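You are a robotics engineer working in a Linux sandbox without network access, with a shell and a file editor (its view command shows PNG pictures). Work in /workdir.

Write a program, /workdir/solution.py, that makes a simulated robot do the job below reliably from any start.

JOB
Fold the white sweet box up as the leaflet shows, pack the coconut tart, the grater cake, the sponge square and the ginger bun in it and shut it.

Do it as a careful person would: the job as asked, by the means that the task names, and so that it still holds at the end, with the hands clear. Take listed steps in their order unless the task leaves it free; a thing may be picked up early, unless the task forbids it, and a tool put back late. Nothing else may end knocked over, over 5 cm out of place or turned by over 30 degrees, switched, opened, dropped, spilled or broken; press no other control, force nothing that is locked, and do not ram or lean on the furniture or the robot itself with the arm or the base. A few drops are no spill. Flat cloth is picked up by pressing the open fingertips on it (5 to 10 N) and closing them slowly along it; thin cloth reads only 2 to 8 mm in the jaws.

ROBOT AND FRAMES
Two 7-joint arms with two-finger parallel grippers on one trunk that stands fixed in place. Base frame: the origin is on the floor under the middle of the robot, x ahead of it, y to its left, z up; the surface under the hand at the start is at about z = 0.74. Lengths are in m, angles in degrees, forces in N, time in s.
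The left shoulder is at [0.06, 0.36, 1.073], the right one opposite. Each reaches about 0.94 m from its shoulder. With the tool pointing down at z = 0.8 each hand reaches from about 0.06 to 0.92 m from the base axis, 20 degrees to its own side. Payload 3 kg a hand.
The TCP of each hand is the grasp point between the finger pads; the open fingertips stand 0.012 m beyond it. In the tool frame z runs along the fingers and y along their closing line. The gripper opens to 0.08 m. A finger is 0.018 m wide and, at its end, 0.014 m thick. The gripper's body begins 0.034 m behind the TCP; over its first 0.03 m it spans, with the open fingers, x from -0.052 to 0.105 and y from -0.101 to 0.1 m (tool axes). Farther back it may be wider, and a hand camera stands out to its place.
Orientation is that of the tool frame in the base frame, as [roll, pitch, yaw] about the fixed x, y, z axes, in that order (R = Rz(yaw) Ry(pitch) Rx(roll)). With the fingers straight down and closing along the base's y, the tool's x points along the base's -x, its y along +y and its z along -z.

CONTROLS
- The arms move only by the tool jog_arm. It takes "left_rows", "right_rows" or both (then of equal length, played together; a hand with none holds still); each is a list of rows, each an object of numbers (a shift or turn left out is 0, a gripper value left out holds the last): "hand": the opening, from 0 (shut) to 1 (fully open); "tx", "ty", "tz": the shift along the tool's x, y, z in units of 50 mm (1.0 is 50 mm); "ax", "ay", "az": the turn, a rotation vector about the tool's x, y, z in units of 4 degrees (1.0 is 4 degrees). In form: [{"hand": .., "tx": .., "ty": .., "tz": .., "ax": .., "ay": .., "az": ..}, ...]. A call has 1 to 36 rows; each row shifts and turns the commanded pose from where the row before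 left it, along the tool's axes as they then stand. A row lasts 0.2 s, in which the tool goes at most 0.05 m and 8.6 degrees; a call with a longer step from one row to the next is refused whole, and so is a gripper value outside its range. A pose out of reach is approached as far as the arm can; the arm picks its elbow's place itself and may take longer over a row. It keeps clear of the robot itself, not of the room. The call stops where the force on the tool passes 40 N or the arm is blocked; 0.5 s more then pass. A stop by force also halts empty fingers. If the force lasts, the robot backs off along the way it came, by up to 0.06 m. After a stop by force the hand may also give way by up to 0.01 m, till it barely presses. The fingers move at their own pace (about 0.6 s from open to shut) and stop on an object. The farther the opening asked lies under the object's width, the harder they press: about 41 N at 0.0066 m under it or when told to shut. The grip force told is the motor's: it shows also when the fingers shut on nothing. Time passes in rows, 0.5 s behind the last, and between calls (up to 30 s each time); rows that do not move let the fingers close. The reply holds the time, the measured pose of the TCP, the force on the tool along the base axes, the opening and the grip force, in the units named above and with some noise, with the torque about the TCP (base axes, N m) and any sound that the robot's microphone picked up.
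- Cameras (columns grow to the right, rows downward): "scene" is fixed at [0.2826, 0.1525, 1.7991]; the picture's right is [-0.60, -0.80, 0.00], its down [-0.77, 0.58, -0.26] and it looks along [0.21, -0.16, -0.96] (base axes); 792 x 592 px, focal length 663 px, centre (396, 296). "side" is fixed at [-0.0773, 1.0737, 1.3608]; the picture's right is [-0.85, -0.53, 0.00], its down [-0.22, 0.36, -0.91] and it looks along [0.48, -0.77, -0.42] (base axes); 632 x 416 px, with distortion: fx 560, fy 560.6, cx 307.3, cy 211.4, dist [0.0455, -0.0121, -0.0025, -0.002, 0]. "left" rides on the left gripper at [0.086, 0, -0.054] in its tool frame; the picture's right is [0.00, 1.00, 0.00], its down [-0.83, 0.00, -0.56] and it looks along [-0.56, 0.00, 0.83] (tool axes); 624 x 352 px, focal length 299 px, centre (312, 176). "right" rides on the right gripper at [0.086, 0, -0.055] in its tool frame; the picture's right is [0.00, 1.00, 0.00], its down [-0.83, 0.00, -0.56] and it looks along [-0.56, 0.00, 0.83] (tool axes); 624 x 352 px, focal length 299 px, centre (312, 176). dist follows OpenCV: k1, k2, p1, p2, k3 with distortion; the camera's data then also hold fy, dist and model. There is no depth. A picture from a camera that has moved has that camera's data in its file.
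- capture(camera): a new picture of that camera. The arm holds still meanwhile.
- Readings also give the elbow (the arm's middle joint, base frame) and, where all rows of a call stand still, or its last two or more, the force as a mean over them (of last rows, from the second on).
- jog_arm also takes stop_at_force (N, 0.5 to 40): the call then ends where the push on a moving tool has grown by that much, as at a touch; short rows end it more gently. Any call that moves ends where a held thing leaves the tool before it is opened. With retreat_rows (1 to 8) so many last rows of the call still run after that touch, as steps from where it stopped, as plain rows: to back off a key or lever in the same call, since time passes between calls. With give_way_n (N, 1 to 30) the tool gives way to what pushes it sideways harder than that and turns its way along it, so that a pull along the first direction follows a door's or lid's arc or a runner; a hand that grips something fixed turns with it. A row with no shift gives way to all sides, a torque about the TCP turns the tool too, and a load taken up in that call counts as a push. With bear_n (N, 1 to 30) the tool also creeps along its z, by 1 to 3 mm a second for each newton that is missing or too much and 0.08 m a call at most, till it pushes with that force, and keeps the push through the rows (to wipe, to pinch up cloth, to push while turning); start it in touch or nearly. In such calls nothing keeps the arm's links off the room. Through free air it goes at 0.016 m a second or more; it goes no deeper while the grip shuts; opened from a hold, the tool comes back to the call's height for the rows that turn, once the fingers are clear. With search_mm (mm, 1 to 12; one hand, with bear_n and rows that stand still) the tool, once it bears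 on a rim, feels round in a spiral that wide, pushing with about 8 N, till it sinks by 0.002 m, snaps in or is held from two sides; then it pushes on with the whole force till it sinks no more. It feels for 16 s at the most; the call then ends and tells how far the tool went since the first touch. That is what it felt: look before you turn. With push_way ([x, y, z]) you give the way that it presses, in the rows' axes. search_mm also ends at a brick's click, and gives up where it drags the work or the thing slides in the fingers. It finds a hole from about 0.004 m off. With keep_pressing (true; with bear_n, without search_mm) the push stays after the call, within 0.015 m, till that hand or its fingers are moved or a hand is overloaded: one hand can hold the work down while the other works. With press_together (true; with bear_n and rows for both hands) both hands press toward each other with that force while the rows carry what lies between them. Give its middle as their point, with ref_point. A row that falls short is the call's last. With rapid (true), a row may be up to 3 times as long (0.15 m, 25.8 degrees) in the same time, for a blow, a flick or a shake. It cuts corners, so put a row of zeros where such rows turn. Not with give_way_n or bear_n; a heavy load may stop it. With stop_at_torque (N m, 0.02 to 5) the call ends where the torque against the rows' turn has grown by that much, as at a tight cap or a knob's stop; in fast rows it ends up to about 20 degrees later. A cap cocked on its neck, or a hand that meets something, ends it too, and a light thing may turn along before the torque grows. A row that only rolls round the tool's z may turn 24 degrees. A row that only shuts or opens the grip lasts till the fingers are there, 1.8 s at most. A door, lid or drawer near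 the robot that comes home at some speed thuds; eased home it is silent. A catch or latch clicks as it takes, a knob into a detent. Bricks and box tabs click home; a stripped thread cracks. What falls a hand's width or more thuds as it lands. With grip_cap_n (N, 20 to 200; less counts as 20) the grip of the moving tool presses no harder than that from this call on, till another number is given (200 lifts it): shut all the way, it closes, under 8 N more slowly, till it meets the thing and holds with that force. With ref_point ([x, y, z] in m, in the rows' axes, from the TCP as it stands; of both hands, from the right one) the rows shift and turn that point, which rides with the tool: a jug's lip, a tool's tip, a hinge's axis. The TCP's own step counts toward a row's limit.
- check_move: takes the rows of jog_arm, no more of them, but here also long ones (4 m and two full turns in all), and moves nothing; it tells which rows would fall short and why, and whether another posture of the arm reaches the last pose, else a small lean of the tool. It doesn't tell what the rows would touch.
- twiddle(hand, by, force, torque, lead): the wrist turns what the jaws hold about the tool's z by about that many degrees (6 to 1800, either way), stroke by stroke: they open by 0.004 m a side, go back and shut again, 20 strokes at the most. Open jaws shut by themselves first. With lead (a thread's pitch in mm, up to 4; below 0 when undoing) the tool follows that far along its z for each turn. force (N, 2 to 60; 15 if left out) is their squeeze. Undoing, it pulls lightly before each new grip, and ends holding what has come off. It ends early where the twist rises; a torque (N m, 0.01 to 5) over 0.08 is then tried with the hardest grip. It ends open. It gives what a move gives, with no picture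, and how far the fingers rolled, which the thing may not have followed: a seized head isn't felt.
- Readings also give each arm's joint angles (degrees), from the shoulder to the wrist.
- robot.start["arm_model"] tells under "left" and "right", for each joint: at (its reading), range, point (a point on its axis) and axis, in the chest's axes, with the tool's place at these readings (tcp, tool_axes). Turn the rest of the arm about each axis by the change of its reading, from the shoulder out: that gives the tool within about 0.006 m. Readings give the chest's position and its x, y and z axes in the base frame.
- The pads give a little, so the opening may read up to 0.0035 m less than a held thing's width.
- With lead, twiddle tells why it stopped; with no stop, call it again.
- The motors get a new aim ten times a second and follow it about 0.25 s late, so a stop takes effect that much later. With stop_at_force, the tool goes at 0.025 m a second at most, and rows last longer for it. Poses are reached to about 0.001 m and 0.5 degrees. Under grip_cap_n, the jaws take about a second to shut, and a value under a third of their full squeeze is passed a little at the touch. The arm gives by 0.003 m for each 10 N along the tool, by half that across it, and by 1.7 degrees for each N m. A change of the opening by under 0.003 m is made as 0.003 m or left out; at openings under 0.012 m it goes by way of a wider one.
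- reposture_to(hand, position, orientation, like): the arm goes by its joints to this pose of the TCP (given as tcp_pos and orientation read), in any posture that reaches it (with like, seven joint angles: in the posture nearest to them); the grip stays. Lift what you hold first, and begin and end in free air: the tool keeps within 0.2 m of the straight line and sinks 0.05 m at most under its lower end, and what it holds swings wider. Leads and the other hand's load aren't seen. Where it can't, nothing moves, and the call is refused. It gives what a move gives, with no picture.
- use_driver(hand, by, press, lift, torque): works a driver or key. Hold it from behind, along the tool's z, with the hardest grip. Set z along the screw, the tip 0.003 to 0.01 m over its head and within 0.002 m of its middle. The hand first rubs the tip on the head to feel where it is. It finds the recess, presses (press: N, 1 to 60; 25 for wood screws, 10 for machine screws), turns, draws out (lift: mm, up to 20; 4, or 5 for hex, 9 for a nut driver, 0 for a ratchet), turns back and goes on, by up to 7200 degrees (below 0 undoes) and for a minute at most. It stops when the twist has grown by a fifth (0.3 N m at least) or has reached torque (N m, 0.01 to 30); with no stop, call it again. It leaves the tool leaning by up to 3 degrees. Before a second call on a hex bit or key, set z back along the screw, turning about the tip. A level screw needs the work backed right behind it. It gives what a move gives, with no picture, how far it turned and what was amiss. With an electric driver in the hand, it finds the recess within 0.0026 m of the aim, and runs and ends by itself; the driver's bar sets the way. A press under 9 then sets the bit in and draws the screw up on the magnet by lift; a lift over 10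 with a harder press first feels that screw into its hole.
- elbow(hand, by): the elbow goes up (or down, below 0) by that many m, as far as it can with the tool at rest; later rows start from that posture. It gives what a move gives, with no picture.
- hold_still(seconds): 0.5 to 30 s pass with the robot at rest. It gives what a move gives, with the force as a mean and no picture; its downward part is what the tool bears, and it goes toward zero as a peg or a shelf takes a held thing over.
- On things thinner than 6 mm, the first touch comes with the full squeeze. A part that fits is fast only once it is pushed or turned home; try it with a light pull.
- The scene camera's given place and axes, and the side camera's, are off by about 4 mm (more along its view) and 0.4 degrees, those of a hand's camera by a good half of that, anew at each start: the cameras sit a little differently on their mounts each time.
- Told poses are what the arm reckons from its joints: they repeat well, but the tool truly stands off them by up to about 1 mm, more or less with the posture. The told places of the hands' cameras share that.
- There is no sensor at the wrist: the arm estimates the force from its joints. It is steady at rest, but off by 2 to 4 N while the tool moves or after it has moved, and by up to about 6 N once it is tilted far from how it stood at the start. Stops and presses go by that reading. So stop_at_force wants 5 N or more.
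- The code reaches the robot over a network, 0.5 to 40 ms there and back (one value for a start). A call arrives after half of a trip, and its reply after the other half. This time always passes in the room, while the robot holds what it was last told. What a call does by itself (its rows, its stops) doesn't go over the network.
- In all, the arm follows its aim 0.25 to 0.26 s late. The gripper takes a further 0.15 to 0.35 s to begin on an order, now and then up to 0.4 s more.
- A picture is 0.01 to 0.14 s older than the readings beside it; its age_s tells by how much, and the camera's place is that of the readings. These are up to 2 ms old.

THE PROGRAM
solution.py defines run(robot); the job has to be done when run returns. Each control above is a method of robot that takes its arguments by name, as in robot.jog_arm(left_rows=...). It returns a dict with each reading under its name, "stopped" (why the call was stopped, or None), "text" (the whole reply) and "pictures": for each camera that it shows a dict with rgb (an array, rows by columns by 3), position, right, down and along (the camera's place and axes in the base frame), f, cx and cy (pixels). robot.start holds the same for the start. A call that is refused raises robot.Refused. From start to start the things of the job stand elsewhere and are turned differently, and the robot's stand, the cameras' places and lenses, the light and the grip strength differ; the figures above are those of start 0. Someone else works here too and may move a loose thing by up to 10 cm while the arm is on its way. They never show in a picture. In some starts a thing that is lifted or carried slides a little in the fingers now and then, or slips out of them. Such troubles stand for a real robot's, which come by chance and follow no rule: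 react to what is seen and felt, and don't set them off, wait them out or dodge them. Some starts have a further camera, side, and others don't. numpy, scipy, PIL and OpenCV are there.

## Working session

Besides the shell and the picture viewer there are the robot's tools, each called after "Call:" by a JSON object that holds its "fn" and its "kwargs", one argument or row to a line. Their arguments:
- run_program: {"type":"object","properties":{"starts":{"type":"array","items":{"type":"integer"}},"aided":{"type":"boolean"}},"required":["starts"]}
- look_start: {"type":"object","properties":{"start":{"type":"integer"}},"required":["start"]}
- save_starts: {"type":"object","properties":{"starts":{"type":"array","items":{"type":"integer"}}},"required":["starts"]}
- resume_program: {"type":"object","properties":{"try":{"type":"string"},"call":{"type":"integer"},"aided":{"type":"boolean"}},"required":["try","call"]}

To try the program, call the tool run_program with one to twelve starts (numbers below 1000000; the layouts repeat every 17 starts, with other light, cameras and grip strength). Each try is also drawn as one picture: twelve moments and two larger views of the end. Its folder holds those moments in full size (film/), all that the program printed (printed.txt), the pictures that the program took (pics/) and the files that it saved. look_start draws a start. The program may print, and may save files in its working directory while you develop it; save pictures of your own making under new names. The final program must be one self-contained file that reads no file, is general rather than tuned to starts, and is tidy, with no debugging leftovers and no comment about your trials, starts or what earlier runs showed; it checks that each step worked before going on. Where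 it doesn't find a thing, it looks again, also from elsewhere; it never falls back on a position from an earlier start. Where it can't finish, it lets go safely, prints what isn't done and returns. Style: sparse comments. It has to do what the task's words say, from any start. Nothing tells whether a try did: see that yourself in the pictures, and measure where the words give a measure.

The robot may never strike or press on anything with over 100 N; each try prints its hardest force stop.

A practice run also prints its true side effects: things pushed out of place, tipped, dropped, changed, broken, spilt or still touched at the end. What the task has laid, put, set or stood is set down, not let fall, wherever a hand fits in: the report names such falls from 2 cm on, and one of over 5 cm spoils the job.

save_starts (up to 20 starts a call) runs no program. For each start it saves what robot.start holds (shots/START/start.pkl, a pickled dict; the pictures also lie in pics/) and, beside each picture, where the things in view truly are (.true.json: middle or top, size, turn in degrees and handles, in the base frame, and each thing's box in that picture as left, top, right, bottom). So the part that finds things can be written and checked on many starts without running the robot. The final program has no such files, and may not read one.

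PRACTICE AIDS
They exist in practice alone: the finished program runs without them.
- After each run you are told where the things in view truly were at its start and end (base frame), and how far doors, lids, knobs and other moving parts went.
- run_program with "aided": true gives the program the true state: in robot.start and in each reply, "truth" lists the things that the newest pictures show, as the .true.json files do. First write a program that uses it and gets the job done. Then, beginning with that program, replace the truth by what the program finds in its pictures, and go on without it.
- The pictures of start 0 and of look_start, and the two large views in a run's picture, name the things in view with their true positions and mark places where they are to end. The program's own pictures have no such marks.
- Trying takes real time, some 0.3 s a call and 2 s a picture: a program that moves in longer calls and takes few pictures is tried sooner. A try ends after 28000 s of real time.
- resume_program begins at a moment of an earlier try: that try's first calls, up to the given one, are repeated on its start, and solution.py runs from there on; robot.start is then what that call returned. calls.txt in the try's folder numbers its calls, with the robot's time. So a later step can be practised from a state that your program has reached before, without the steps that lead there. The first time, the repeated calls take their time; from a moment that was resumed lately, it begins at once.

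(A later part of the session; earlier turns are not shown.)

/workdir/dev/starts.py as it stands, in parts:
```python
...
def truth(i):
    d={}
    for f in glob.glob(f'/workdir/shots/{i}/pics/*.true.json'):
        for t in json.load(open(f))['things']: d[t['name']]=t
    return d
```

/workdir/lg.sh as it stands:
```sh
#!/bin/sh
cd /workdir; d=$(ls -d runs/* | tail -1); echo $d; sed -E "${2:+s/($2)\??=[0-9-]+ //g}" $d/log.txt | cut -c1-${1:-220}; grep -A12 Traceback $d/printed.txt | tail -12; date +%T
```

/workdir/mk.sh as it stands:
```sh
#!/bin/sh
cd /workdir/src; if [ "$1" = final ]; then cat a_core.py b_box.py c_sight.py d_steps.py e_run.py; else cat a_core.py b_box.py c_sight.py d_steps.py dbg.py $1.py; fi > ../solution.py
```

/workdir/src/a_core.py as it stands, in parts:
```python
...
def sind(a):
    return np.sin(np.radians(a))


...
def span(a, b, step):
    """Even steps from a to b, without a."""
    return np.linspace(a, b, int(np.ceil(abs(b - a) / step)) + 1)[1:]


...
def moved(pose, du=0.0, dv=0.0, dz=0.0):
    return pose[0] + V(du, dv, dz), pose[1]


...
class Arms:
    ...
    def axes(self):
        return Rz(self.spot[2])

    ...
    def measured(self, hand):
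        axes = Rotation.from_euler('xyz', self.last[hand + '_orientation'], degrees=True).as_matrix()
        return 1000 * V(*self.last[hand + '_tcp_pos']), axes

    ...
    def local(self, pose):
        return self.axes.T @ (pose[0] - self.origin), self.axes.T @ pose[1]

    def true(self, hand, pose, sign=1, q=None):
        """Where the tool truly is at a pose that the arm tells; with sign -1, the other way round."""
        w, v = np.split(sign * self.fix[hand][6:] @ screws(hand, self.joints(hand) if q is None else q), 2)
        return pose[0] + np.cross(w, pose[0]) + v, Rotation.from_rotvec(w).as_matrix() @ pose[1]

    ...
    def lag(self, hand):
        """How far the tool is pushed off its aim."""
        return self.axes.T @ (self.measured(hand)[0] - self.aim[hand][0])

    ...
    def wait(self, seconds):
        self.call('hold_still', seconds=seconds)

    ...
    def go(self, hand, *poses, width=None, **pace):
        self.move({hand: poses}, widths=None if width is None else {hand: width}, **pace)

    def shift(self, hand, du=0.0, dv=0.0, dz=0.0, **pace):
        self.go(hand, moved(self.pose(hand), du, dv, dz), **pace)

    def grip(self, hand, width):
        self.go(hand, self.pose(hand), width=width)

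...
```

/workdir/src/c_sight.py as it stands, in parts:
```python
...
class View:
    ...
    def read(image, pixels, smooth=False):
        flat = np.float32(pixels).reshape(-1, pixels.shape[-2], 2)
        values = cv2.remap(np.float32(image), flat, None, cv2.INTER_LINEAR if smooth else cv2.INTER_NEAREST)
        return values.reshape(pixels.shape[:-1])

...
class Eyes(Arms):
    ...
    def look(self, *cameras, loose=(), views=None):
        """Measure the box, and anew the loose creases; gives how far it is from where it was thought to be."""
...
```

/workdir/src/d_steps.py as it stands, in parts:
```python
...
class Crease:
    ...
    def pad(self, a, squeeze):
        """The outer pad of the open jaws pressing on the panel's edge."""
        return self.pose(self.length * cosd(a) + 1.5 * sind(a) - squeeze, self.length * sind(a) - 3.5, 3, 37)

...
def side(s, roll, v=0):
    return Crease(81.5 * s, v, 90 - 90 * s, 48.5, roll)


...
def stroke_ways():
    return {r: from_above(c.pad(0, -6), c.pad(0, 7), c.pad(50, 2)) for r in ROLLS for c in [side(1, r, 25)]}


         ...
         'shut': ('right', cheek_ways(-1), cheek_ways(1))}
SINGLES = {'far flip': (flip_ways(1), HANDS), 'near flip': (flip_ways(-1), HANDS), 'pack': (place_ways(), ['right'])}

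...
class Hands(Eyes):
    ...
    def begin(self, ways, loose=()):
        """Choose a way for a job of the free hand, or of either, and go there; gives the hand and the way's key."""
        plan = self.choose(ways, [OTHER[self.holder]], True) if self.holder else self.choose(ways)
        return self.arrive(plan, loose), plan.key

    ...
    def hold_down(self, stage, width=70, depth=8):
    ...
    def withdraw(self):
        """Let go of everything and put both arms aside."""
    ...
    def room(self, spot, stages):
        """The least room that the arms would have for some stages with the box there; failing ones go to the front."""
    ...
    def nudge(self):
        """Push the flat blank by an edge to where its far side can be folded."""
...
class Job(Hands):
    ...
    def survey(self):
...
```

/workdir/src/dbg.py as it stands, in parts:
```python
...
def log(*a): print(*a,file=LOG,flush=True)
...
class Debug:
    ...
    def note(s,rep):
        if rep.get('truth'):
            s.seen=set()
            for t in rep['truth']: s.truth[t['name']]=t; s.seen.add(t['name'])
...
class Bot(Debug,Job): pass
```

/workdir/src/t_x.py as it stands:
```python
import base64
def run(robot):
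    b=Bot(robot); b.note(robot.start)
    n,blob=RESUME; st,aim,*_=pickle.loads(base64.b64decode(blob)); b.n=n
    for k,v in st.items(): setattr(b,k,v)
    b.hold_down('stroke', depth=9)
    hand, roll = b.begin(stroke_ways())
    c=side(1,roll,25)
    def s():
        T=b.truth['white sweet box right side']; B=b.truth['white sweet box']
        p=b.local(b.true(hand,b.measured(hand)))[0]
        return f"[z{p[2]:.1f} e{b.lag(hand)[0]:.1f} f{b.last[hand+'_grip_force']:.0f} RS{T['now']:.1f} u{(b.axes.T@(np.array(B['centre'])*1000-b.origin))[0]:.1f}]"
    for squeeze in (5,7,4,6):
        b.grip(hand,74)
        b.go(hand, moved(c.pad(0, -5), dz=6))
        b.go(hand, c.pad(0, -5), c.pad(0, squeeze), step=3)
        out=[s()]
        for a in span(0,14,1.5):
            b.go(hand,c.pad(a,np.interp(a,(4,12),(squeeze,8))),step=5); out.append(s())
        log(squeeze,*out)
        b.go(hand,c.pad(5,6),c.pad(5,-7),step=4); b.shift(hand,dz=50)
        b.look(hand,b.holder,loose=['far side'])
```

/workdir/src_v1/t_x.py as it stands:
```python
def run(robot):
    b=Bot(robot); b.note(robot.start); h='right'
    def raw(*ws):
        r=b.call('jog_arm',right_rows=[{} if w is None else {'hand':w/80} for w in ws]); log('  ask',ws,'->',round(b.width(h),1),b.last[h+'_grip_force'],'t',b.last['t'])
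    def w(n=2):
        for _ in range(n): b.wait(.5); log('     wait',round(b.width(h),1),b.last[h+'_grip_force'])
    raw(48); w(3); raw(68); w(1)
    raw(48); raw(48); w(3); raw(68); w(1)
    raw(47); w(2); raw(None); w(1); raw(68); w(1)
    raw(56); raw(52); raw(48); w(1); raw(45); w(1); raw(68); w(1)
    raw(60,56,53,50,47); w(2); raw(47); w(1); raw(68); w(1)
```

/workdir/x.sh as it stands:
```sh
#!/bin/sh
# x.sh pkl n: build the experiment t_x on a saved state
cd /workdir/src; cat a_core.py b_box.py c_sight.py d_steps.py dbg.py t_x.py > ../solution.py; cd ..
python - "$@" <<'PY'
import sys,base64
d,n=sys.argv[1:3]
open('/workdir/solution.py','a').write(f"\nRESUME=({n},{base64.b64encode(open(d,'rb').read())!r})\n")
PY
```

Call:
{"fn": "resume_program", "kwargs": {
  "try": "109_start15",
  "call": 38,
  "aided": true
}}

```text
start 15: the program ran to its end; ended at 129 s after 77 calls; force stops 0; side effects: sweet box is still touched; sweet box left front ear is still touched; picture: runs/119_start15/film.png
truly, at the start (base frame, m): white sweet box middle [0.601, 0.178, 0.741], turned -2.0 degrees; coconut tart middle [0.558, -0.089, 0.762], turned -103.0 degrees; white sweet box inside top [0.601, 0.18, 0.743], turned -2.0 degrees; grater cake middle [0.638, -0.107, 0.762], turned -99.0 degrees; sponge square middle [0.718, -0.125, 0.762], turned -108.0 degrees; ginger bun middle [0.798, -0.143, 0.762], turned -103.0 degrees; white sweet box left side middle [0.495, 0.181, 0.741], turned to 0.0 degrees (shut 90.0, open 0.0); cooling board middle [0.678, -0.116, 0.746], turned -103.0 degrees; white sweet box left front ear middle [0.492, 0.069, 0.741], turned to -0.0 degrees (shut 90.0, open 0.0); white sweet box left back ear middle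 [0.498, 0.292, 0.741], turned to 0.0 degrees (shut 90.0, open 0.0); white sweet box front wall middle [0.598, 0.067, 0.741], turned to -0.0 degrees (shut 90.0, open 0.0); white sweet box back wall middle [0.604, 0.29, 0.741], turned to -0.0 degrees (shut 90.0, open 0.0); white sweet box wall top middle [0.597, 0.039, 0.741], turned to -0.0 degrees (shut 90.0, open 0.0); white sweet box inner wall middle [0.596, 0.012, 0.741], turned to 0.0 degrees (shut 90.0, open 0.0); white sweet box right side middle [0.707, 0.175, 0.741], turned to 0.0 degrees (shut 90.0, open 0.0); white sweet box left lid wing middle [0.512, 0.402, 0.741], turned to 0.0 degrees (shut 90.0, open 0.0)
truly, at the end (base frame, m): white sweet box middle [0.596, 0.182, 0.741], turned 1.0 degrees; coconut tart middle [0.558, -0.089, 0.762], turned -103.0 degrees; white sweet box inside top [0.596, 0.184, 0.743], turned 1.0 degrees; grater cake middle [0.638, -0.107, 0.762], turned -99.0 degrees; sponge square middle [0.718, -0.125, 0.762], turned -108.0 degrees; ginger bun middle [0.798, -0.143, 0.762], turned -103.0 degrees; white sweet box right side middle [0.703, 0.183, 0.742], turned to 1.0 degrees (shut 90.0, open 0.0); white sweet box left side middle [0.49, 0.181, 0.741], turned to 0.0 degrees (shut 90.0, open 0.0); white sweet box front wall middle [0.597, 0.071, 0.742], turned to 0.0 degrees (shut 90.0, open 0.0); white sweet box left front ear middle [0.491, 0.068, 0.741], turned to 0.0 degrees (shut 90.0, open 0.0); white sweet box wall top middle [0.598, 0.043, 0.742], turned to -0.0 degrees (shut 90.0, open 0.0); white sweet box right back ear middle [0.701, 0.294, 0.742], turned to 0.0 degrees (shut 90.0, open 0.0); white sweet box inner wall middle [0.598, 0.015, 0.742], turned to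 -0.0 degrees (shut 90.0, open 0.0); white sweet box right front ear middle [0.703, 0.07, 0.742], turned to 0.0 degrees (shut 90.0, open 0.0); white sweet box back wall middle [0.595, 0.293, 0.741], turned to 0.0 degrees (shut 90.0, open 0.0); white sweet box left back ear middle [0.489, 0.292, 0.742], turned to 0.0 degrees (shut 90.0, open 0.0)
truly, parts that move: white sweet box left side turns from 90 (shut) to 0 (open) degrees: 0 at the start, 0 to 0.1 on the way, 0 at the end; white sweet box left front ear turns from 90 (shut) to 0 (open) degrees: -0 at the start, -0 to -0 on the way, 0 at the end; white sweet box left back ear turns from 90 (shut) to 0 (open) degrees: 0 at the start, 0 to 0 on the way, 0 at the end; white sweet box front wall turns from 90 (shut) to 0 (open) degrees: -0 at the start, -0 to -0 on the way, 0 at the end; white sweet box back wall turns from 90 (shut) to 0 (open) degrees: -0 at the start, -0 to -0 on the way, 0 at the end; white sweet box wall top turns from 90 (shut) to 0 (open) degrees: -0 at the start, -0 to -0 on the way, -0 at the end; white sweet box inner wall turns from 90 (shut) to 0 (open) degrees: 0 at the start, 0 to 0 on the way, -0 at the end; white sweet box right side turns from 90 (shut) to 0 (open) degrees: 0 at the start, 0 to 13.6 on the way, 1 at the end
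```

```bash
cd /workdir; ./lg.sh 500
```

```text
runs/119_start15
38 plan r (-45, -45, 225, 35, 180) room 30
41 look rs d0 sh0.98 [601. 177.  -2.] err[-0.1 -0.6  0.2]  0.5s
44 hold r[-49. -50.  18.] e[ 0.7 -0.2  8.9] w69.9/0  box[0.1 1.6 1. ] -0 t0
44 plan l 0 room 38
47 look lr d0 sh0.97 [601. 177.  -2.] err[ 0.  -1.7  0.1]  0.3s
5 [z14.7 e3.6 f4 RS0.0 u-0.1] [z15.2 e3.5 f4 RS0.5 u-0.1] [z15.7 e3.5 f4 RS1.1 u-0.1] [z17.3 e3.1 f4 RS2.9 u-1.1] [z18.5 e3.2 f4 RS4.6 u-1.1] [z19.7 e3.7 f5 RS5.7 u-1.1] [z20.9 e3.9 f6 RS7.3 u-1.1] [z21.2 e4.2 f6 RS7.7 u-2.1] [z22.8 e4.2 f6 RS9.6 u-2.1] [z24.5 e4.3 f6 RS11.3 u-2.1] [z25.0 e4.0 f6 RS12.0 u-2.1]
64 look lr d1 sh0.97 [600. 177.  -1.] err[ 0.  -2.7  0. ] RS=0(1)~0.8 0.7s
7 [z14.3 e5.0 f6 RS1.2 u-1.1] [z15.0 e4.1 f5 RS1.5 u-1.1] [z16.0 e3.9 f5 RS2.8 u-1.1] [z16.9 e3.9 f6 RS3.9 u-1.1] [z17.8 e4.0 f6 RS4.9 u-1.1] [z19.4 e4.2 f6 RS7.1 u-2.1] [z19.9 e4.3 f5 RS7.6 u-2.1] [z21.7 e4.4 f6 RS9.3 u-2.1] [z22.9 e4.3 f6 RS10.9 u-2.1] [z23.2 e4.4 f6 RS11.3 u-2.1] [z25.3 e4.0 f6 RS13.5 u-2.1]
81 look lr d2 sh0.97 [599. 177.  -1.] err[-0.3 -3.6  0. ] RS=0(1)~0.7 0.6s
4 [z14.3 e3.3 f2 RS1.2 u0.2] [z14.7 e3.0 f3 RS1.4 u0.2] [z15.1 e2.9 f3 RS1.6 u0.2] [z16.5 e2.9 f4 RS3.4 u0.2] [z17.8 e3.1 f4 RS4.9 u-0.8] [z18.9 e3.5 f5 RS6.3 u-0.8] [z20.1 e3.9 f5 RS7.6 u-0.8] [z21.4 e4.1 f6 RS9.1 u-0.8] [z22.6 e4.7 f6 RS10.5 u-1.8] [z24.2 e4.5 f6 RS12.3 u-1.8] [z25.3 e4.2 f5 RS13.6 u-1.8]
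98 look lr d2 sh0.96 [597. 177.  -0.] err[-0.6 -3.5  0. ] RS=0(1)~0.7 0.6s
6 [z14.4 e3.8 f5 RS1.1 u-0.4] [z14.7 e3.7 f5 RS1.4 u-0.4] [z15.8 e3.8 f5 RS2.6 u-0.4] [z16.8 e3.6 f6 RS3.6 u-1.4] [z17.9 e3.1 f6 RS4.9 u-1.4] [z19.1 e3.6 f6 RS6.3 u-1.4] [z20.3 e4.0 f6 RS7.6 u-1.4] [z21.6 e3.7 f6 RS9.6 u-1.4] [z22.6 e4.2 f6 RS10.6 u-2.4] [z24.2 e4.1 f6 RS12.4 u-2.4] [z25.0 e4.2 f6 RS13.1 u-2.4]
115 look lr d2 sh0.96 [596. 178.   0.] err[ 0.3 -4.2 -0.2] RS=0(1)~0.7 0.5s
15:34:30
```

```bash
cd /workdir; python - <<'EOF'
s=open('src/t_x.py').read()
i=s.index("    for squeeze in")
s=s[:i]+'''    for squeeze in (5,7,4,6,8,5):
        b.grip(hand,74)
        b.go(hand, moved(c.pad(0, -5), dz=6))
        b.go(hand, c.pad(0, -5), c.pad(0, squeeze), step=3)
        out=[squeeze,s()]
        b.go(hand, *[c.pad(a, np.interp(a, (4, 12), (squeeze, 8))) for a in span(0, 14, 1.5)], step=5); out.append(s())
        squeeze=8
        for a in span(14, 53, 8)[:3]:
            squeeze += np.clip(2.2 - b.lag(hand) @ c.axes[:, 0], -2, 1)
            b.go(hand, c.pad(a - 4, squeeze), step=5); out.append(s())
            b.go(hand, c.pad(a, squeeze), step=5); out.append(s())
            if b.last[hand+'_grip_force']<1: break
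        log(*out)
        b.go(hand,c.pad(a,1),c.pad(a*.7,-1),c.pad(a*.4,-7),step=4); b.shift(hand,dz=50)
        b.look(hand,b.holder,loose=['far side'])
        if b.angles['far side']>6: break
'''
open('src/t_x.py','w').write(s)
EOF
./x.sh runs/109_start15/state38.pkl 38
```

```text
(no output)
```

Call:
{"fn": "resume_program", "kwargs": {
  "try": "109_start15",
  "call": 38,
  "aided": true
}}

```text
start 15: the program ran to its end; ended at 131 s after 65 calls; force stops 0; side effects: sweet box is still touched; sweet box left front ear is still touched; picture: runs/120_start15/film.png
truly, at the start (base frame, m): white sweet box middle [0.601, 0.178, 0.741], turned -2.0 degrees; coconut tart middle [0.558, -0.089, 0.762], turned -103.0 degrees; white sweet box inside top [0.601, 0.18, 0.743], turned -2.0 degrees; grater cake middle [0.638, -0.107, 0.762], turned -99.0 degrees; sponge square middle [0.718, -0.125, 0.762], turned -108.0 degrees; ginger bun middle [0.798, -0.143, 0.762], turned -103.0 degrees; white sweet box left side middle [0.495, 0.181, 0.741], turned to 0.0 degrees (shut 90.0, open 0.0); cooling board middle [0.678, -0.116, 0.746], turned -103.0 degrees; white sweet box left front ear middle [0.492, 0.069, 0.741], turned to -0.0 degrees (shut 90.0, open 0.0); white sweet box left back ear middle [0.498, 0.292, 0.741], turned to 0.0 degrees (shut 90.0, open 0.0); white sweet box front wall middle [0.598, 0.067, 0.741], turned to -0.0 degrees (shut 90.0, open 0.0); white sweet box back wall middle [0.604, 0.29, 0.741], turned to -0.0 degrees (shut 90.0, open 0.0); white sweet box wall top middle [0.597, 0.039, 0.741], turned to -0.0 degrees (shut 90.0, open 0.0); white sweet box inner wall middle [0.596, 0.012, 0.741], turned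 to 0.0 degrees (shut 90.0, open 0.0); white sweet box right side middle [0.707, 0.175, 0.741], turned to 0.0 degrees (shut 90.0, open 0.0); white sweet box left lid wing middle [0.512, 0.402, 0.741], turned to 0.0 degrees (shut 90.0, open 0.0)
truly, at the end (base frame, m): white sweet box middle [0.595, 0.182, 0.741], turned 1.0 degrees; coconut tart middle [0.558, -0.089, 0.762], turned -103.0 degrees; white sweet box inside top [0.595, 0.184, 0.743], turned 1.0 degrees; grater cake middle [0.638, -0.107, 0.762], turned -99.0 degrees; sponge square middle [0.718, -0.125, 0.762], turned -108.0 degrees; ginger bun middle [0.798, -0.143, 0.762], turned -103.0 degrees; white sweet box right side middle [0.7, 0.184, 0.747], turned to 13.2 degrees (shut 90.0, open 0.0); white sweet box front wall middle [0.597, 0.071, 0.742], turned to 0.0 degrees (shut 90.0, open 0.0); white sweet box left side middle [0.489, 0.18, 0.741], turned to 0.0 degrees (shut 90.0, open 0.0); white sweet box left front ear middle [0.491, 0.067, 0.741], turned to 0.0 degrees (shut 90.0, open 0.0); white sweet box wall top middle [0.598, 0.043, 0.742], turned to -0.0 degrees (shut 90.0, open 0.0); white sweet box right back ear middle [0.697, 0.295, 0.747], turned to 0.0 degrees (shut 90.0, open 0.0); white sweet box inner wall middle [0.598, 0.016, 0.742], turned to -0.0 degrees (shut 90.0, open 0.0); white sweet box right front ear middle [0.703, 0.072, 0.747], turned to 0.0 degrees (shut 90.0, open 0.0); white sweet box back wall middle [0.592, 0.293, 0.741], turned to 0.0 degrees (shut 90.0, open 0.0); white sweet box left back ear middle [0.486, 0.29, 0.742], turned to 0.0 degrees (shut 90.0, open 0.0)
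truly, parts that move: white sweet box left side turns from 90 (shut) to 0 (open) degrees: 0 at the start, 0 to 0.2 on the way, 0 at the end; white sweet box left front ear turns from 90 (shut) to 0 (open) degrees: -0 at the start, -0 to -0 on the way, 0 at the end; white sweet box left back ear turns from 90 (shut) to 0 (open) degrees: 0 at the start, 0 to 0 on the way, 0 at the end; white sweet box front wall turns from 90 (shut) to 0 (open) degrees: -0 at the start, -0 to -0 on the way, 0 at the end; white sweet box back wall turns from 90 (shut) to 0 (open) degrees: -0 at the start, -0 to -0 on the way, 0 at the end; white sweet box wall top turns from 90 (shut) to 0 (open) degrees: -0 at the start, -0 to -0 on the way, -0 at the end; white sweet box inner wall turns from 90 (shut) to 0 (open) degrees: 0 at the start, 0 to 0 on the way, -0 at the end; white sweet box right side turns from 90 (shut) to 0 (open) degrees: 0 at the start, 0 to 35.6 on the way, 13.2 at the end
```

```bash
cd /workdir; ./lg.sh 500 | grep -v -E "plan|look"
```

```text
runs/120_start15
44 hold r[-49. -50.  18.] e[ 0.9 -0.2  8.7] w69.9/0  box[0.1 1.6 1. ] -0 t0
5 [z14.8 e3.4 f5 RS-0.0 u-0.3] [z24.7 e4.1 f5 RS11.6 u-2.3] [z27.3 e-0.1 f0 RS-0.0 u-2.3] [z29.5 e-0.5 f0 RS-0.0 u-2.3]
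7 [z14.3 e5.0 f5 RS-0.0 u-0.4] [z25.6 e4.2 f6 RS12.6 u-2.4] [z27.2 e2.9 f5 RS14.1 u-2.4] [z29.7 e-0.3 f0 RS0.0 u-1.4]
4 [z14.6 e3.4 f3 RS0.0 u0.1] [z25.4 e4.3 f6 RS12.6 u-1.9] [z27.1 e3.1 f5 RS14.4 u-1.9] [z29.8 e0.2 f0 RS0.3 u-0.9]
6 [z14.6 e5.0 f5 RS0.2 u0.3] [z24.6 e4.8 f6 RS12.0 u-1.7] [z26.7 e3.2 f5 RS14.2 u-1.7] [z30.0 e3.5 f5 RS17.5 u-1.7] [z33.1 e0.1 f0 RS2.3 u-1.7] [z36.4 e0.3 f0 RS2.3 u-1.7]
8 [z14.7 e5.4 f6 RS2.3 u-1.5] [z25.2 e4.6 f6 RS14.6 u-1.5] [z26.8 e3.3 f4 RS16.6 u-1.5] [z30.4 e3.5 f5 RS20.5 u-1.5] [z33.0 e2.4 f4 RS23.6 u-1.5] [z35.8 e2.8 f3 RS27.6 u-1.5] [z38.6 e2.3 f3 RS31.5 u-1.5] [z41.6 e2.7 f3 RS35.6 u-1.5]
15:36:20
```

```bash
cd /workdir; python - <<'EOF'
s=open('src/t_x.py').read()
i=s.index("    for squeeze in")
s=s[:i].replace('depth=9','depth=8')+'''    b.grip(hand,74)
    b.go(hand, moved(c.pad(0, -5), dz=6))
    for top,w in ((13,2),(13,8),(17,6),(24,4),(53,2)):
        squeeze=5.5
        b.go(hand, c.pad(0, -5), c.pad(0, squeeze), step=3)
        out=[top,s()]
        b.go(hand, *[c.pad(a, np.interp(a, (4, 12), (squeeze, 7))) for a in span(0, min(top,14), 1.5)], step=5); out.append(s())
        squeeze=7; a=top
        for a in span(14, top, 8) if top>14 else ():
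            squeeze += np.clip(2.8 - b.lag(hand) @ c.axes[:, 0], -1, 1)
            b.go(hand, c.pad(a-2, squeeze),c.pad(a, squeeze), step=5); out.append(s())
        b.wait(w)
        b.go(hand,c.pad(a,1),c.pad(a*.7,-1),c.pad(a*.4,-7),step=4)
        log(*out,'>',s())
'''
open('src/t_x.py','w').write(s)
EOF
./x.sh runs/109_start15/state38.pkl 38
```

```text
(no output)
```

Call:
{"fn": "resume_program", "kwargs": {
  "try": "109_start15",
  "call": 38,
  "aided": true
}}

```text
start 15: the program ran to its end; ended at 139 s after 39 calls; force stops 0; side effects: sweet box is still touched; sweet box left front ear is still touched; picture: runs/121_start15/film.png
truly, at the start (base frame, m): white sweet box middle [0.601, 0.178, 0.741], turned -2.0 degrees; coconut tart middle [0.558, -0.089, 0.762], turned -103.0 degrees; white sweet box inside top [0.601, 0.18, 0.743], turned -2.0 degrees; grater cake middle [0.638, -0.107, 0.762], turned -99.0 degrees; sponge square middle [0.718, -0.125, 0.762], turned -108.0 degrees; ginger bun middle [0.798, -0.143, 0.762], turned -103.0 degrees; white sweet box left side middle [0.495, 0.181, 0.741], turned to 0.0 degrees (shut 90.0, open 0.0); cooling board middle [0.678, -0.116, 0.746], turned -103.0 degrees; white sweet box left front ear middle [0.492, 0.069, 0.741], turned to -0.0 degrees (shut 90.0, open 0.0); white sweet box left back ear middle [0.498, 0.292, 0.741], turned to 0.0 degrees (shut 90.0, open 0.0); white sweet box front wall middle [0.598, 0.067, 0.741], turned to -0.0 degrees (shut 90.0, open 0.0); white sweet box back wall middle [0.604, 0.29, 0.741], turned to -0.0 degrees (shut 90.0, open 0.0); white sweet box wall top middle [0.597, 0.039, 0.741], turned to -0.0 degrees (shut 90.0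, open 0.0); white sweet box inner wall middle [0.596, 0.012, 0.741], turned to 0.0 degrees (shut 90.0, open 0.0); white sweet box right side middle [0.707, 0.175, 0.741], turned to 0.0 degrees (shut 90.0, open 0.0); white sweet box left lid wing middle [0.512, 0.402, 0.741], turned to 0.0 degrees (shut 90.0, open 0.0)
truly, at the end (base frame, m): white sweet box middle [0.597, 0.182, 0.741], turned 0.0 degrees; coconut tart middle [0.558, -0.089, 0.762], turned -103.0 degrees; white sweet box inside top [0.597, 0.184, 0.743], turned 0.0 degrees; grater cake middle [0.638, -0.107, 0.762], turned -99.0 degrees; sponge square middle [0.718, -0.125, 0.762], turned -108.0 degrees; ginger bun middle [0.798, -0.143, 0.762], turned -103.0 degrees; white sweet box right side middle [0.7, 0.183, 0.753], turned to 28.1 degrees (shut 90.0, open 0.0); white sweet box left side middle [0.491, 0.182, 0.741], turned to 0.0 degrees (shut 90.0, open 0.0); white sweet box front wall middle [0.598, 0.071, 0.742], turned to 0.0 degrees (shut 90.0, open 0.0); white sweet box left front ear middle [0.492, 0.069, 0.741], turned to -0.0 degrees (shut 90.0, open 0.0); white sweet box right back ear middle [0.699, 0.294, 0.753], turned to 0.0 degrees (shut 90.0, open 0.0); white sweet box wall top middle [0.598, 0.043, 0.742], turned to -0.0 degrees (shut 90.0, open 0.0); white sweet box inner wall middle [0.598, 0.016, 0.742], turned to -0.0 degrees (shut 90.0, open 0.0); white sweet box right front ear middle [0.701, 0.071, 0.753], turned to 0.0 degrees (shut 90.0, open 0.0); white sweet box back wall middle [0.596, 0.294, 0.741], turned to 0.0 degrees (shut 90.0, open 0.0); white sweet box left back ear middle [0.49, 0.292, 0.741], turned to 0.0 degrees (shut 90.0, open 0.0)
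truly, parts that move: white sweet box left side turns from 90 (shut) to 0 (open) degrees: 0 at the start, 0 to 0.3 on the way, 0 at the end; white sweet box left front ear turns from 90 (shut) to 0 (open) degrees: -0 at the start, -0 to -0 on the way, -0 at the end; white sweet box left back ear turns from 90 (shut) to 0 (open) degrees: 0 at the start, 0 to 0 on the way, 0 at the end; white sweet box front wall turns from 90 (shut) to 0 (open) degrees: -0 at the start, -0 to -0 on the way, 0 at the end; white sweet box back wall turns from 90 (shut) to 0 (open) degrees: -0 at the start, -0 to 0.1 on the way, 0 at the end; white sweet box wall top turns from 90 (shut) to 0 (open) degrees: -0 at the start, -0 to -0 on the way, -0 at the end; white sweet box inner wall turns from 90 (shut) to 0 (open) degrees: 0 at the start, 0 to 0 on the way, -0 at the end; white sweet box right side turns from 90 (shut) to 0 (open) degrees: 0 at the start, 0 to 56.4 on the way, 28.1 at the end
```

```bash
cd /workdir; ./lg.sh 500 | grep -v -E "plan|look"
```

```text
runs/121_start15
44 hold r[-49. -50.  18.] e[ 0.4 -0.3  7.6] w69.9/0  box[0.1 1.6 1. ] -0 t0
13 [z14.4 e3.8 f4 RS-0.0 u-0.4] [z23.7 e3.9 f5 RS10.3 u-2.4] > [z16.1 e0.1 f0 RS0.2 u-2.4]
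13 [z14.6 e2.8 f2 RS0.2 u-1.4] [z23.2 e3.1 f4 RS10.0 u-2.4] > [z16.8 e0.2 f0 RS0.2 u-2.4]
17 [z14.5 e2.1 f2 RS0.2 u-2.4] [z23.8 e2.6 f5 RS10.3 u-3.4] [z26.4 e2.8 f4 RS13.3 u-3.4] > [z18.7 e0.1 f0 RS-0.0 u-3.4]
24 [z14.7 e1.8 f2 RS-0.0 u-3.4] [z23.8 e2.2 f4 RS10.4 u-3.5] [z27.8 e2.8 f4 RS14.2 u-4.5] [z32.0 e2.5 f4 RS19.5 u-4.5] > [z21.5 e0.2 f0 RS3.0 u-4.5]
53 [z14.7 e1.5 f2 RS3.0 u-4.5] [z24.4 e1.8 f3 RS14.1 u-4.5] [z30.7 e2.2 f3 RS20.3 u-4.5] [z37.7 e2.2 f3 RS30.3 u-4.5] [z43.5 e2.1 f3 RS39.1 u-4.5] [z49.1 e2.2 f3 RS47.7 u-4.5] [z53.6 e2.0 f3 RS56.3 u-4.5] > [z31.1 e0.7 f0 RS28.1 u-4.5]
15:39:03
```

```bash
cd /workdir; cat > src/t_x.py <<'EOF'
def run(robot):
    b=Bot(robot); b.note(robot.start)
    b.survey()
    if b.room(b.spot, ['far flip', 'stroke']) < 8: b.nudge()
    b.hold_down('stroke', depth=8)
    hand, roll = b.begin(stroke_ways())
    c=side(1,roll,25)
    def s():
        T=b.truth['white sweet box right side']
        p=b.local(b.true(hand,b.measured(hand)))[0]
        return f"{b.lag(hand)[0]:.1f}/{b.last[hand+'_grip_force']:.0f}/{T['now']:.0f}/{p[2]-14.5-48.5*sind(T['now']):.1f}"
    b.grip(hand,74)
    for want in (2.4,1.8,3.0,2.4,3.6):
        b.go(hand, moved(c.pad(0, -5), dz=6))
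        squeeze=want+1.5
        b.go(hand, c.pad(0, -5), c.pad(0, squeeze), step=3)
        out=['X',want,s()]
        for a in (*span(0,24,4),*span(24,40,8)):
            b.go(hand, c.pad(a-2, squeeze),c.pad(a, squeeze), step=5); out.append(s())
            squeeze += np.clip(want - b.lag(hand) @ c.axes[:, 0], -1, 1)
            if a>8 and b.last[hand+'_grip_force']<.7: break
        b.go(hand,c.pad(a,1),c.pad(a*.7,-1),c.pad(a*.4,-7),step=4); b.shift(hand,dz=50)
        log(*out,'>',s())
        b.look(hand,b.holder,loose=['far side'])
        if b.angles['far side']>6: break
    b.withdraw()
EOF
./mk.sh t_x
```

```text
(no output)
```

Call:
{"fn": "run_program", "kwargs": {
  "starts": [15,14,4,1,0],
  "aided": true
}}

```text
start 15: the program ran to its end; ended at 129 s after 103 calls; force stops 0; side effects: none; picture: runs/122_start15/film.png
truly, at the start (base frame, m): white sweet box middle [0.601, 0.178, 0.741], turned -2.0 degrees; coconut tart middle [0.558, -0.089, 0.762], turned -103.0 degrees; white sweet box inside top [0.601, 0.18, 0.743], turned -2.0 degrees; grater cake middle [0.638, -0.107, 0.762], turned -99.0 degrees; sponge square middle [0.718, -0.125, 0.762], turned -108.0 degrees; ginger bun middle [0.798, -0.143, 0.762], turned -103.0 degrees; white sweet box left side middle [0.495, 0.181, 0.741], turned to 0.0 degrees (shut 90.0, open 0.0); cooling board middle [0.678, -0.116, 0.746], turned -103.0 degrees; white sweet box left front ear middle [0.492, 0.069, 0.741], turned to -0.0 degrees (shut 90.0, open 0.0); white sweet box left back ear middle [0.498, 0.292, 0.741], turned to 0.0 degrees (shut 90.0, open 0.0); white sweet box front wall middle [0.598, 0.067, 0.741], turned to -0.0 degrees (shut 90.0, open 0.0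); white sweet box back wall middle [0.604, 0.29, 0.741], turned to -0.0 degrees (shut 90.0, open 0.0); white sweet box wall top middle [0.597, 0.039, 0.741], turned to -0.0 degrees (shut 90.0, open 0.0); white sweet box inner wall middle [0.596, 0.012, 0.741], turned to 0.0 degrees (shut 90.0, open 0.0); white sweet box right side middle [0.707, 0.175, 0.741], turned to 0.0 degrees (shut 90.0, open 0.0); white sweet box left lid wing middle [0.512, 0.402, 0.741], turned to 0.0 degrees (shut 90.0, open 0.0)
truly, at the end (base frame, m): white sweet box middle [0.596, 0.179, 0.741], turned 1.0 degrees; coconut tart middle [0.558, -0.089, 0.762], turned -103.0 degrees; white sweet box inside top [0.596, 0.18, 0.743], turned 1.0 degrees; grater cake middle [0.638, -0.107, 0.762], turned -99.0 degrees; sponge square middle [0.718, -0.125, 0.762], turned -108.0 degrees; ginger bun middle [0.798, -0.143, 0.762], turned -103.0 degrees; white sweet box lid flap middle [0.592, 0.497, 0.741], turned to 0.0 degrees (shut 90.0, open 0.0); white sweet box left lid wing middle [0.497, 0.398, 0.742], turned to 0.0 degrees (shut 90.0, open 0.0); white sweet box lid middle [0.593, 0.396, 0.741], turned to -0.0 degrees (shut 90.0, open 0.0)
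truly, parts that move: white sweet box left side turns from 90 (shut) to 0 (open) degrees: 0 at the start, 0 to 0.2 on the way, 0 at the end; white sweet box left front ear turns from 90 (shut) to 0 (open) degrees: -0 at the start, -0 to -0 on the way, 0 at the end; white sweet box left back ear turns from 90 (shut) to 0 (open) degrees: 0 at the start, 0 to 0 on the way, 0 at the end; white sweet box front wall turns from 90 (shut) to 0 (open) degrees: -0 at the start, -0 to -0 on the way, 0 at the end; white sweet box back wall turns from 90 (shut) to 0 (open) degrees: -0 at the start, -0 to 0.1 on the way, 0 at the end; white sweet box wall top turns from 90 (shut) to 0 (open) degrees: -0 at the start, -0 to -0 on the way, -0 at the end; white sweet box inner wall turns from 90 (shut) to 0 (open) degrees: 0 at the start, 0 to 0 on the way, -0 at the end; white sweet box right side turns from 90 (shut) to 0 (open) degrees: 0 at the start, 0 to 41.8 on the way, 17.2 at the end

start 14: the program ran to its end; ended at 136 s after 108 calls; force stops 0; side effects: none; picture: runs/122_start14/film.png
truly, at the start (base frame, m): white sweet box middle [0.564, 0.172, 0.741], turned 41.0 degrees; coconut tart middle [0.489, -0.227, 0.762], turned -61.0 degrees; white sweet box inside top [0.563, 0.173, 0.743], turned 41.0 degrees; grater cake middle [0.561, -0.188, 0.762], turned -57.0 degrees; sponge square middle [0.633, -0.148, 0.762], turned -66.0 degrees; ginger bun middle [0.705, -0.108, 0.762], turned -61.0 degrees; cooling board middle [0.597, -0.168, 0.746], turned -61.0 degrees; white sweet box right front ear middle [0.718, 0.156, 0.741], turned to -0.0 degrees (shut 90.0, open 0.0); white sweet box front wall middle [0.637, 0.087, 0.741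], turned to -0.0 degrees (shut 90.0, open 0.0); white sweet box right side middle [0.644, 0.241, 0.741], turned to -0.0 degrees (shut 90.0, open 0.0); white sweet box wall top middle [0.655, 0.066, 0.741], turned to -0.0 degrees (shut 90.0, open 0.0); leaflet middle [0.892, 0.222, 0.873], turned -89.0 degrees; white sweet box inner wall middle [0.673, 0.045, 0.741], turned to 0.0 degrees (shut 90.0, open 0.0); white sweet box left front ear middle [0.557, 0.017, 0.741], turned to -0.0 degrees (shut 90.0, open 0.0); white sweet box left side middle [0.484, 0.102, 0.741], turned to 0.0 degrees (shut 90.0, open 0.0); white sweet box right back ear middle [0.572, 0.325, 0.741], turned to 0.0 degrees (shut 90.0, open 0.0)
truly, at the end (base frame, m): white sweet box middle [0.563, 0.17, 0.741], turned 41.0 degrees; coconut tart middle [0.489, -0.227, 0.762], turned -61.0 degrees; white sweet box inside top [0.562, 0.171, 0.743], turned 41.0 degrees; grater cake middle [0.561, -0.188, 0.762], turned -57.0 degrees; sponge square middle [0.633, -0.148, 0.762], turned -66.0 degrees; ginger bun middle [0.705, -0.108, 0.762], turned -61.0 degrees; white sweet box right lid wing middle [0.489, 0.399, 0.741], turned to -0.0 degrees (shut 90.0, open 0.0); white sweet box lid flap middle [0.352, 0.409, 0.742], turned to 0.0 degrees (shut 90.0, open 0.0)
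truly, parts that move: white sweet box right front ear turns from 90 (shut) to 0 (open) degrees: -0 at the start, -0 to -0 on the way, 0 at the end; white sweet box front wall turns from 90 (shut) to 0 (open) degrees: -0 at the start, -0 to 0.1 on the way, 0.1 at the end; white sweet box right side turns from 90 (shut) to 0 (open) degrees: -0 at the start, -0 to 15.5 on the way, 0 at the end; white sweet box wall top turns from 90 (shut) to 0 (open) degrees: -0 at the start, -0 to -0 on the way, -0 at the end; white sweet box inner wall turns from 90 (shut) to 0 (open) degrees: 0 at the start, 0 to 0 on the way, -0 at the end; white sweet box left front ear turns from 90 (shut) to 0 (open) degrees: -0 at the start, -0 to -0 on the way, 0 at the end; white sweet box left side turns from 90 (shut) to 0 (open) degrees: 0 at the start, 0 to 0.5 on the way, 0.2 at the end; white sweet box right back ear turns from 90 (shut) to 0 (open) degrees: 0 at the start, 0 to 0 on the way, 0 at the end

start 4: the program ran to its end; ended at 132 s after 105 calls; force stops 0; side effects: none; picture: runs/122_start4/film.png
truly, at the start (base frame, m): white sweet box middle [0.65, 0.253, 0.741], turned 14.0 degrees; coconut tart middle [0.616, -0.118, 0.762], turned 177.0 degrees; white sweet box inside top [0.65, 0.254, 0.743], turned 14.0 degrees; grater cake middle [0.612, -0.2, 0.762], turned -179.0 degrees; sponge square middle [0.607, -0.282, 0.762], turned 172.0 degrees; ginger bun middle [0.602, -0.364, 0.762], turned 177.0 degrees; cooling board middle [0.609, -0.241, 0.746], turned 177.0 degrees; white sweet box left front ear middle [0.574, 0.118, 0.741], turned to -0.0 degrees (shut 90.0, open 0.0); white sweet box left side middle [0.547, 0.227, 0.741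], turned to 0.0 degrees (shut 90.0, open 0.0); white sweet box front wall middle [0.677, 0.144, 0.741], turned to -0.0 degrees (shut 90.0, open 0.0); white sweet box wall top middle [0.683, 0.117, 0.741], turned to -0.0 degrees (shut 90.0, open 0.0); white sweet box inner wall middle [0.69, 0.091, 0.741], turned to 0.0 degrees (shut 90.0, open 0.0); white sweet box left back ear middle [0.521, 0.335, 0.741], turned to 0.0 degrees (shut 90.0, open 0.0); white sweet box right front ear middle [0.78, 0.168, 0.741], turned to -0.0 degrees (shut 90.0, open 0.0); white sweet box back wall middle [0.624, 0.361, 0.741], turned to -0.0 degrees (shut 90.0, open 0.0); white sweet box right side middle [0.754, 0.278, 0.741], turned to 0.0 degrees (shut 90.0, open 0.0)
truly, at the end (base frame, m): white sweet box middle [0.615, 0.247, 0.741], turned 15.0 degrees; coconut tart middle [0.616, -0.118, 0.762], turned 177.0 degrees; white sweet box inside top [0.614, 0.248, 0.743], turned 15.0 degrees; grater cake middle [0.612, -0.2, 0.762], turned -179.0 degrees; sponge square middle [0.607, -0.282, 0.762], turned 172.0 degrees; ginger bun middle [0.602, -0.364, 0.762], turned 177.0 degrees; white sweet box lid flap middle [0.531, 0.554, 0.742], turned to 0.0 degrees (shut 90.0, open 0.0); white sweet box lid middle [0.558, 0.456, 0.741], turned to 0.0 degrees (shut 90.0, open 0.0); white sweet box left lid wing middle [0.464, 0.434, 0.742], turned to 0.1 degrees (shut 90.0, open 0.0); white sweet box right lid wing middle [0.65, 0.485, 0.741], turned to -0.0 degrees (shut 90.0, open 0.0)
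truly, parts that move: white sweet box left front ear turns from 90 (shut) to 0 (open) degrees: -0 at the start, -0 to -0 on the way, 0 at the end; white sweet box left side turns from 90 (shut) to 0 (open) degrees: 0 at the start, 0 to 0.5 on the way, 0 at the end; white sweet box front wall turns from 90 (shut) to 0 (open) degrees: -0 at the start, -0 to 0.1 on the way, 0 at the end; white sweet box wall top turns from 90 (shut) to 0 (open) degrees: -0 at the start, -0 to -0 on the way, -0 at the end; white sweet box inner wall turns from 90 (shut) to 0 (open) degrees: 0 at the start, 0 to 0 on the way, -0 at the end; white sweet box left back ear turns from 90 (shut) to 0 (open) degrees: 0 at the start, 0 to 0.1 on the way, 0.1 at the end; white sweet box right front ear turns from 90 (shut) to 0 (open) degrees: -0 at the start, -0 to -0 on the way, 0 at the end; white sweet box back wall turns from 90 (shut) to 0 (open) degrees: -0 at the start, -0 to 0.2 on the way, -0 at the end

start 1: the program ran to its end; ended at 145 s after 103 calls; force stops 0; side effects: none; picture: runs/122_start1/film.png
truly, at the start (base frame, m): white sweet box middle [0.382, 0.224, 0.741], turned -16.0 degrees; coconut tart middle [0.568, -0.017, 0.762], turned -162.0 degrees; white sweet box inside top [0.383, 0.226, 0.743], turned -16.0 degrees; grater cake middle [0.593, -0.095, 0.762], turned -158.0 degrees; sponge square middle [0.619, -0.173, 0.762], turned -167.0 degrees; ginger bun middle [0.644, -0.251, 0.762], turned -162.0 degrees; leaflet middle [0.752, 0.352, 0.873], turned -87.0 degrees; white sweet box right back ear middle [0.514, 0.302, 0.741], turned to 0.0 degrees (shut 90.0, open 0.0); cooling board middle [0.606, -0.134, 0.746], turned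 -162.0 degrees; white sweet box right lid wing middle [0.534, 0.41, 0.741], turned to 0.0 degrees (shut 90.0, open 0.0); white sweet box right side middle [0.485, 0.195, 0.741], turned to 0.0 degrees (shut 90.0, open 0.0); white sweet box back wall middle [0.412, 0.331, 0.741], turned to -0.0 degrees (shut 90.0, open 0.0); white sweet box lid middle [0.441, 0.433, 0.741], turned to 0.0 degrees (shut 90.0, open 0.0); white sweet box lid flap middle [0.468, 0.531, 0.741], turned to 0.0 degrees (shut 90.0, open 0.0); white sweet box right front ear middle [0.454, 0.087, 0.741], turned to -0.0 degrees (shut 90.0, open 0.0); white sweet box left lid wing middle [0.349, 0.462, 0.741], turned to 0.0 degrees (shut 90.0, open 0.0)
truly, at the end (base frame, m): white sweet box middle [0.378, 0.224, 0.741], turned -14.0 degrees; coconut tart middle [0.568, -0.017, 0.762], turned -162.0 degrees; white sweet box inside top [0.379, 0.226, 0.743], turned -14.0 degrees; grater cake middle [0.593, -0.095, 0.762], turned -158.0 degrees; sponge square middle [0.619, -0.173, 0.762], turned -167.0 degrees; ginger bun middle [0.644, -0.251, 0.762], turned -162.0 degrees; white sweet box lid flap middle [0.458, 0.533, 0.741], turned to -0.0 degrees (shut 90.0, open 0.0); white sweet box lid middle [0.432, 0.435, 0.741], turned to -0.0 degrees (shut 90.0, open 0.0); white sweet box right lid wing middle [0.526, 0.414, 0.742], turned to 0.0 degrees (shut 90.0, open 0.0); white sweet box left lid wing middle [0.34, 0.462, 0.742], turned to 0.0 degrees (shut 90.0, open 0.0)
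truly, parts that move: white sweet box right back ear turns from 90 (shut) to 0 (open) degrees: 0 at the start, 0 to 0 on the way, 0 at the end; white sweet box right lid wing turns from 90 (shut) to 0 (open) degrees: 0 at the start, 0 to 0 on the way, 0 at the end; white sweet box right side turns from 90 (shut) to 0 (open) degrees: 0 at the start, 0 to 39.5 on the way, 15.4 at the end; white sweet box back wall turns from 90 (shut) to 0 (open) degrees: -0 at the start, -0 to -0 on the way, 0 at the end; white sweet box lid turns from 90 (shut) to 0 (open) degrees: 0 at the start, 0 to 0 on the way, -0 at the end; white sweet box lid flap turns from 90 (shut) to 0 (open) degrees: 0 at the start, 0 to 0 on the way, -0 at the end; white sweet box right front ear turns from 90 (shut) to 0 (open) degrees: -0 at the start, -0 to -0 on the way, 0 at the end; white sweet box left lid wing turns from 90 (shut) to 0 (open) degrees: 0 at the start, 0 to 0 on the way, 0 at the end

start 0: the program ran to its end; ended at 135 s after 108 calls; force stops 0; side effects: none; picture: runs/122_start0/film.png
truly, at the start (base frame, m): white sweet box middle [0.533, 0.143, 0.741], turned 5.0 degrees; coconut tart middle [0.629, -0.336, 0.762], turned 9.0 degrees; white sweet box inside top [0.533, 0.145, 0.743], turned 5.0 degrees; grater cake middle [0.616, -0.255, 0.762], turned 13.0 degrees; sponge square middle [0.604, -0.174, 0.762], turned 4.0 degrees; ginger bun middle [0.591, -0.093, 0.762], turned 9.0 degrees; white sweet box back wall middle [0.525, 0.254, 0.741], turned to -0.0 degrees (shut 90.0, open 0.0); white sweet box right side middle [0.639, 0.152, 0.741], turned to 0.0 degrees (shut 90.0, open 0.0); white sweet box left side middle [0.428, 0.135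, 0.741], turned to -0.0 degrees (shut 90.0, open 0.0); white sweet box right back ear middle [0.63, 0.262, 0.741], turned to 0.0 degrees (shut 90.0, open 0.0); cooling board middle [0.61, -0.214, 0.746], turned 9.0 degrees; white sweet box left back ear middle [0.419, 0.245, 0.741], turned to 0.0 degrees (shut 90.0, open 0.0); white sweet box front wall middle [0.542, 0.032, 0.741], turned to -0.0 degrees (shut 90.0, open 0.0); white sweet box wall top middle [0.544, 0.005, 0.741], turned to -0.0 degrees (shut 90.0, open 0.0); white sweet box right front ear middle [0.648, 0.04, 0.741], turned to -0.0 degrees (shut 90.0, open 0.0); white sweet box lid middle [0.516, 0.36, 0.741], turned to 0.0 degrees (shut 90.0, open 0.0)
truly, at the end (base frame, m): white sweet box middle [0.527, 0.145, 0.742], turned 8.0 degrees; coconut tart middle [0.629, -0.336, 0.762], turned 9.0 degrees; white sweet box inside top [0.527, 0.147, 0.743], turned 8.0 degrees; grater cake middle [0.616, -0.255, 0.762], turned 13.0 degrees; sponge square middle [0.604, -0.174, 0.762], turned 4.0 degrees; ginger bun middle [0.591, -0.093, 0.762], turned 9.0 degrees; white sweet box lid flap middle [0.484, 0.461, 0.741], turned to -0.0 degrees (shut 90.0, open 0.0)
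truly, parts that move: white sweet box back wall turns from 90 (shut) to 0 (open) degrees: -0 at the start, -0 to -0 on the way, -0 at the end; white sweet box right side turns from 90 (shut) to 0 (open) degrees: 0 at the start, 0 to 14.5 on the way, 0 at the end; white sweet box left side turns from 90 (shut) to 0 (open) degrees: -0 at the start, -0 to 0.1 on the way, 0.1 at the end; white sweet box right back ear turns from 90 (shut) to 0 (open) degrees: 0 at the start, 0 to 0 on the way, 0 at the end; white sweet box left back ear turns from 90 (shut) to 0 (open) degrees: 0 at the start, 0 to 0 on the way, 0 at the end; white sweet box front wall turns from 90 (shut) to 0 (open) degrees: -0 at the start, -0 to -0 on the way, 0 at the end; white sweet box wall top turns from 90 (shut) to 0 (open) degrees: -0 at the start, -0 to -0 on the way, -0 at the end; white sweet box right front ear turns from 90 (shut) to 0 (open) degrees: -0 at the start, -0 to -0 on the way, 0 at the end
```

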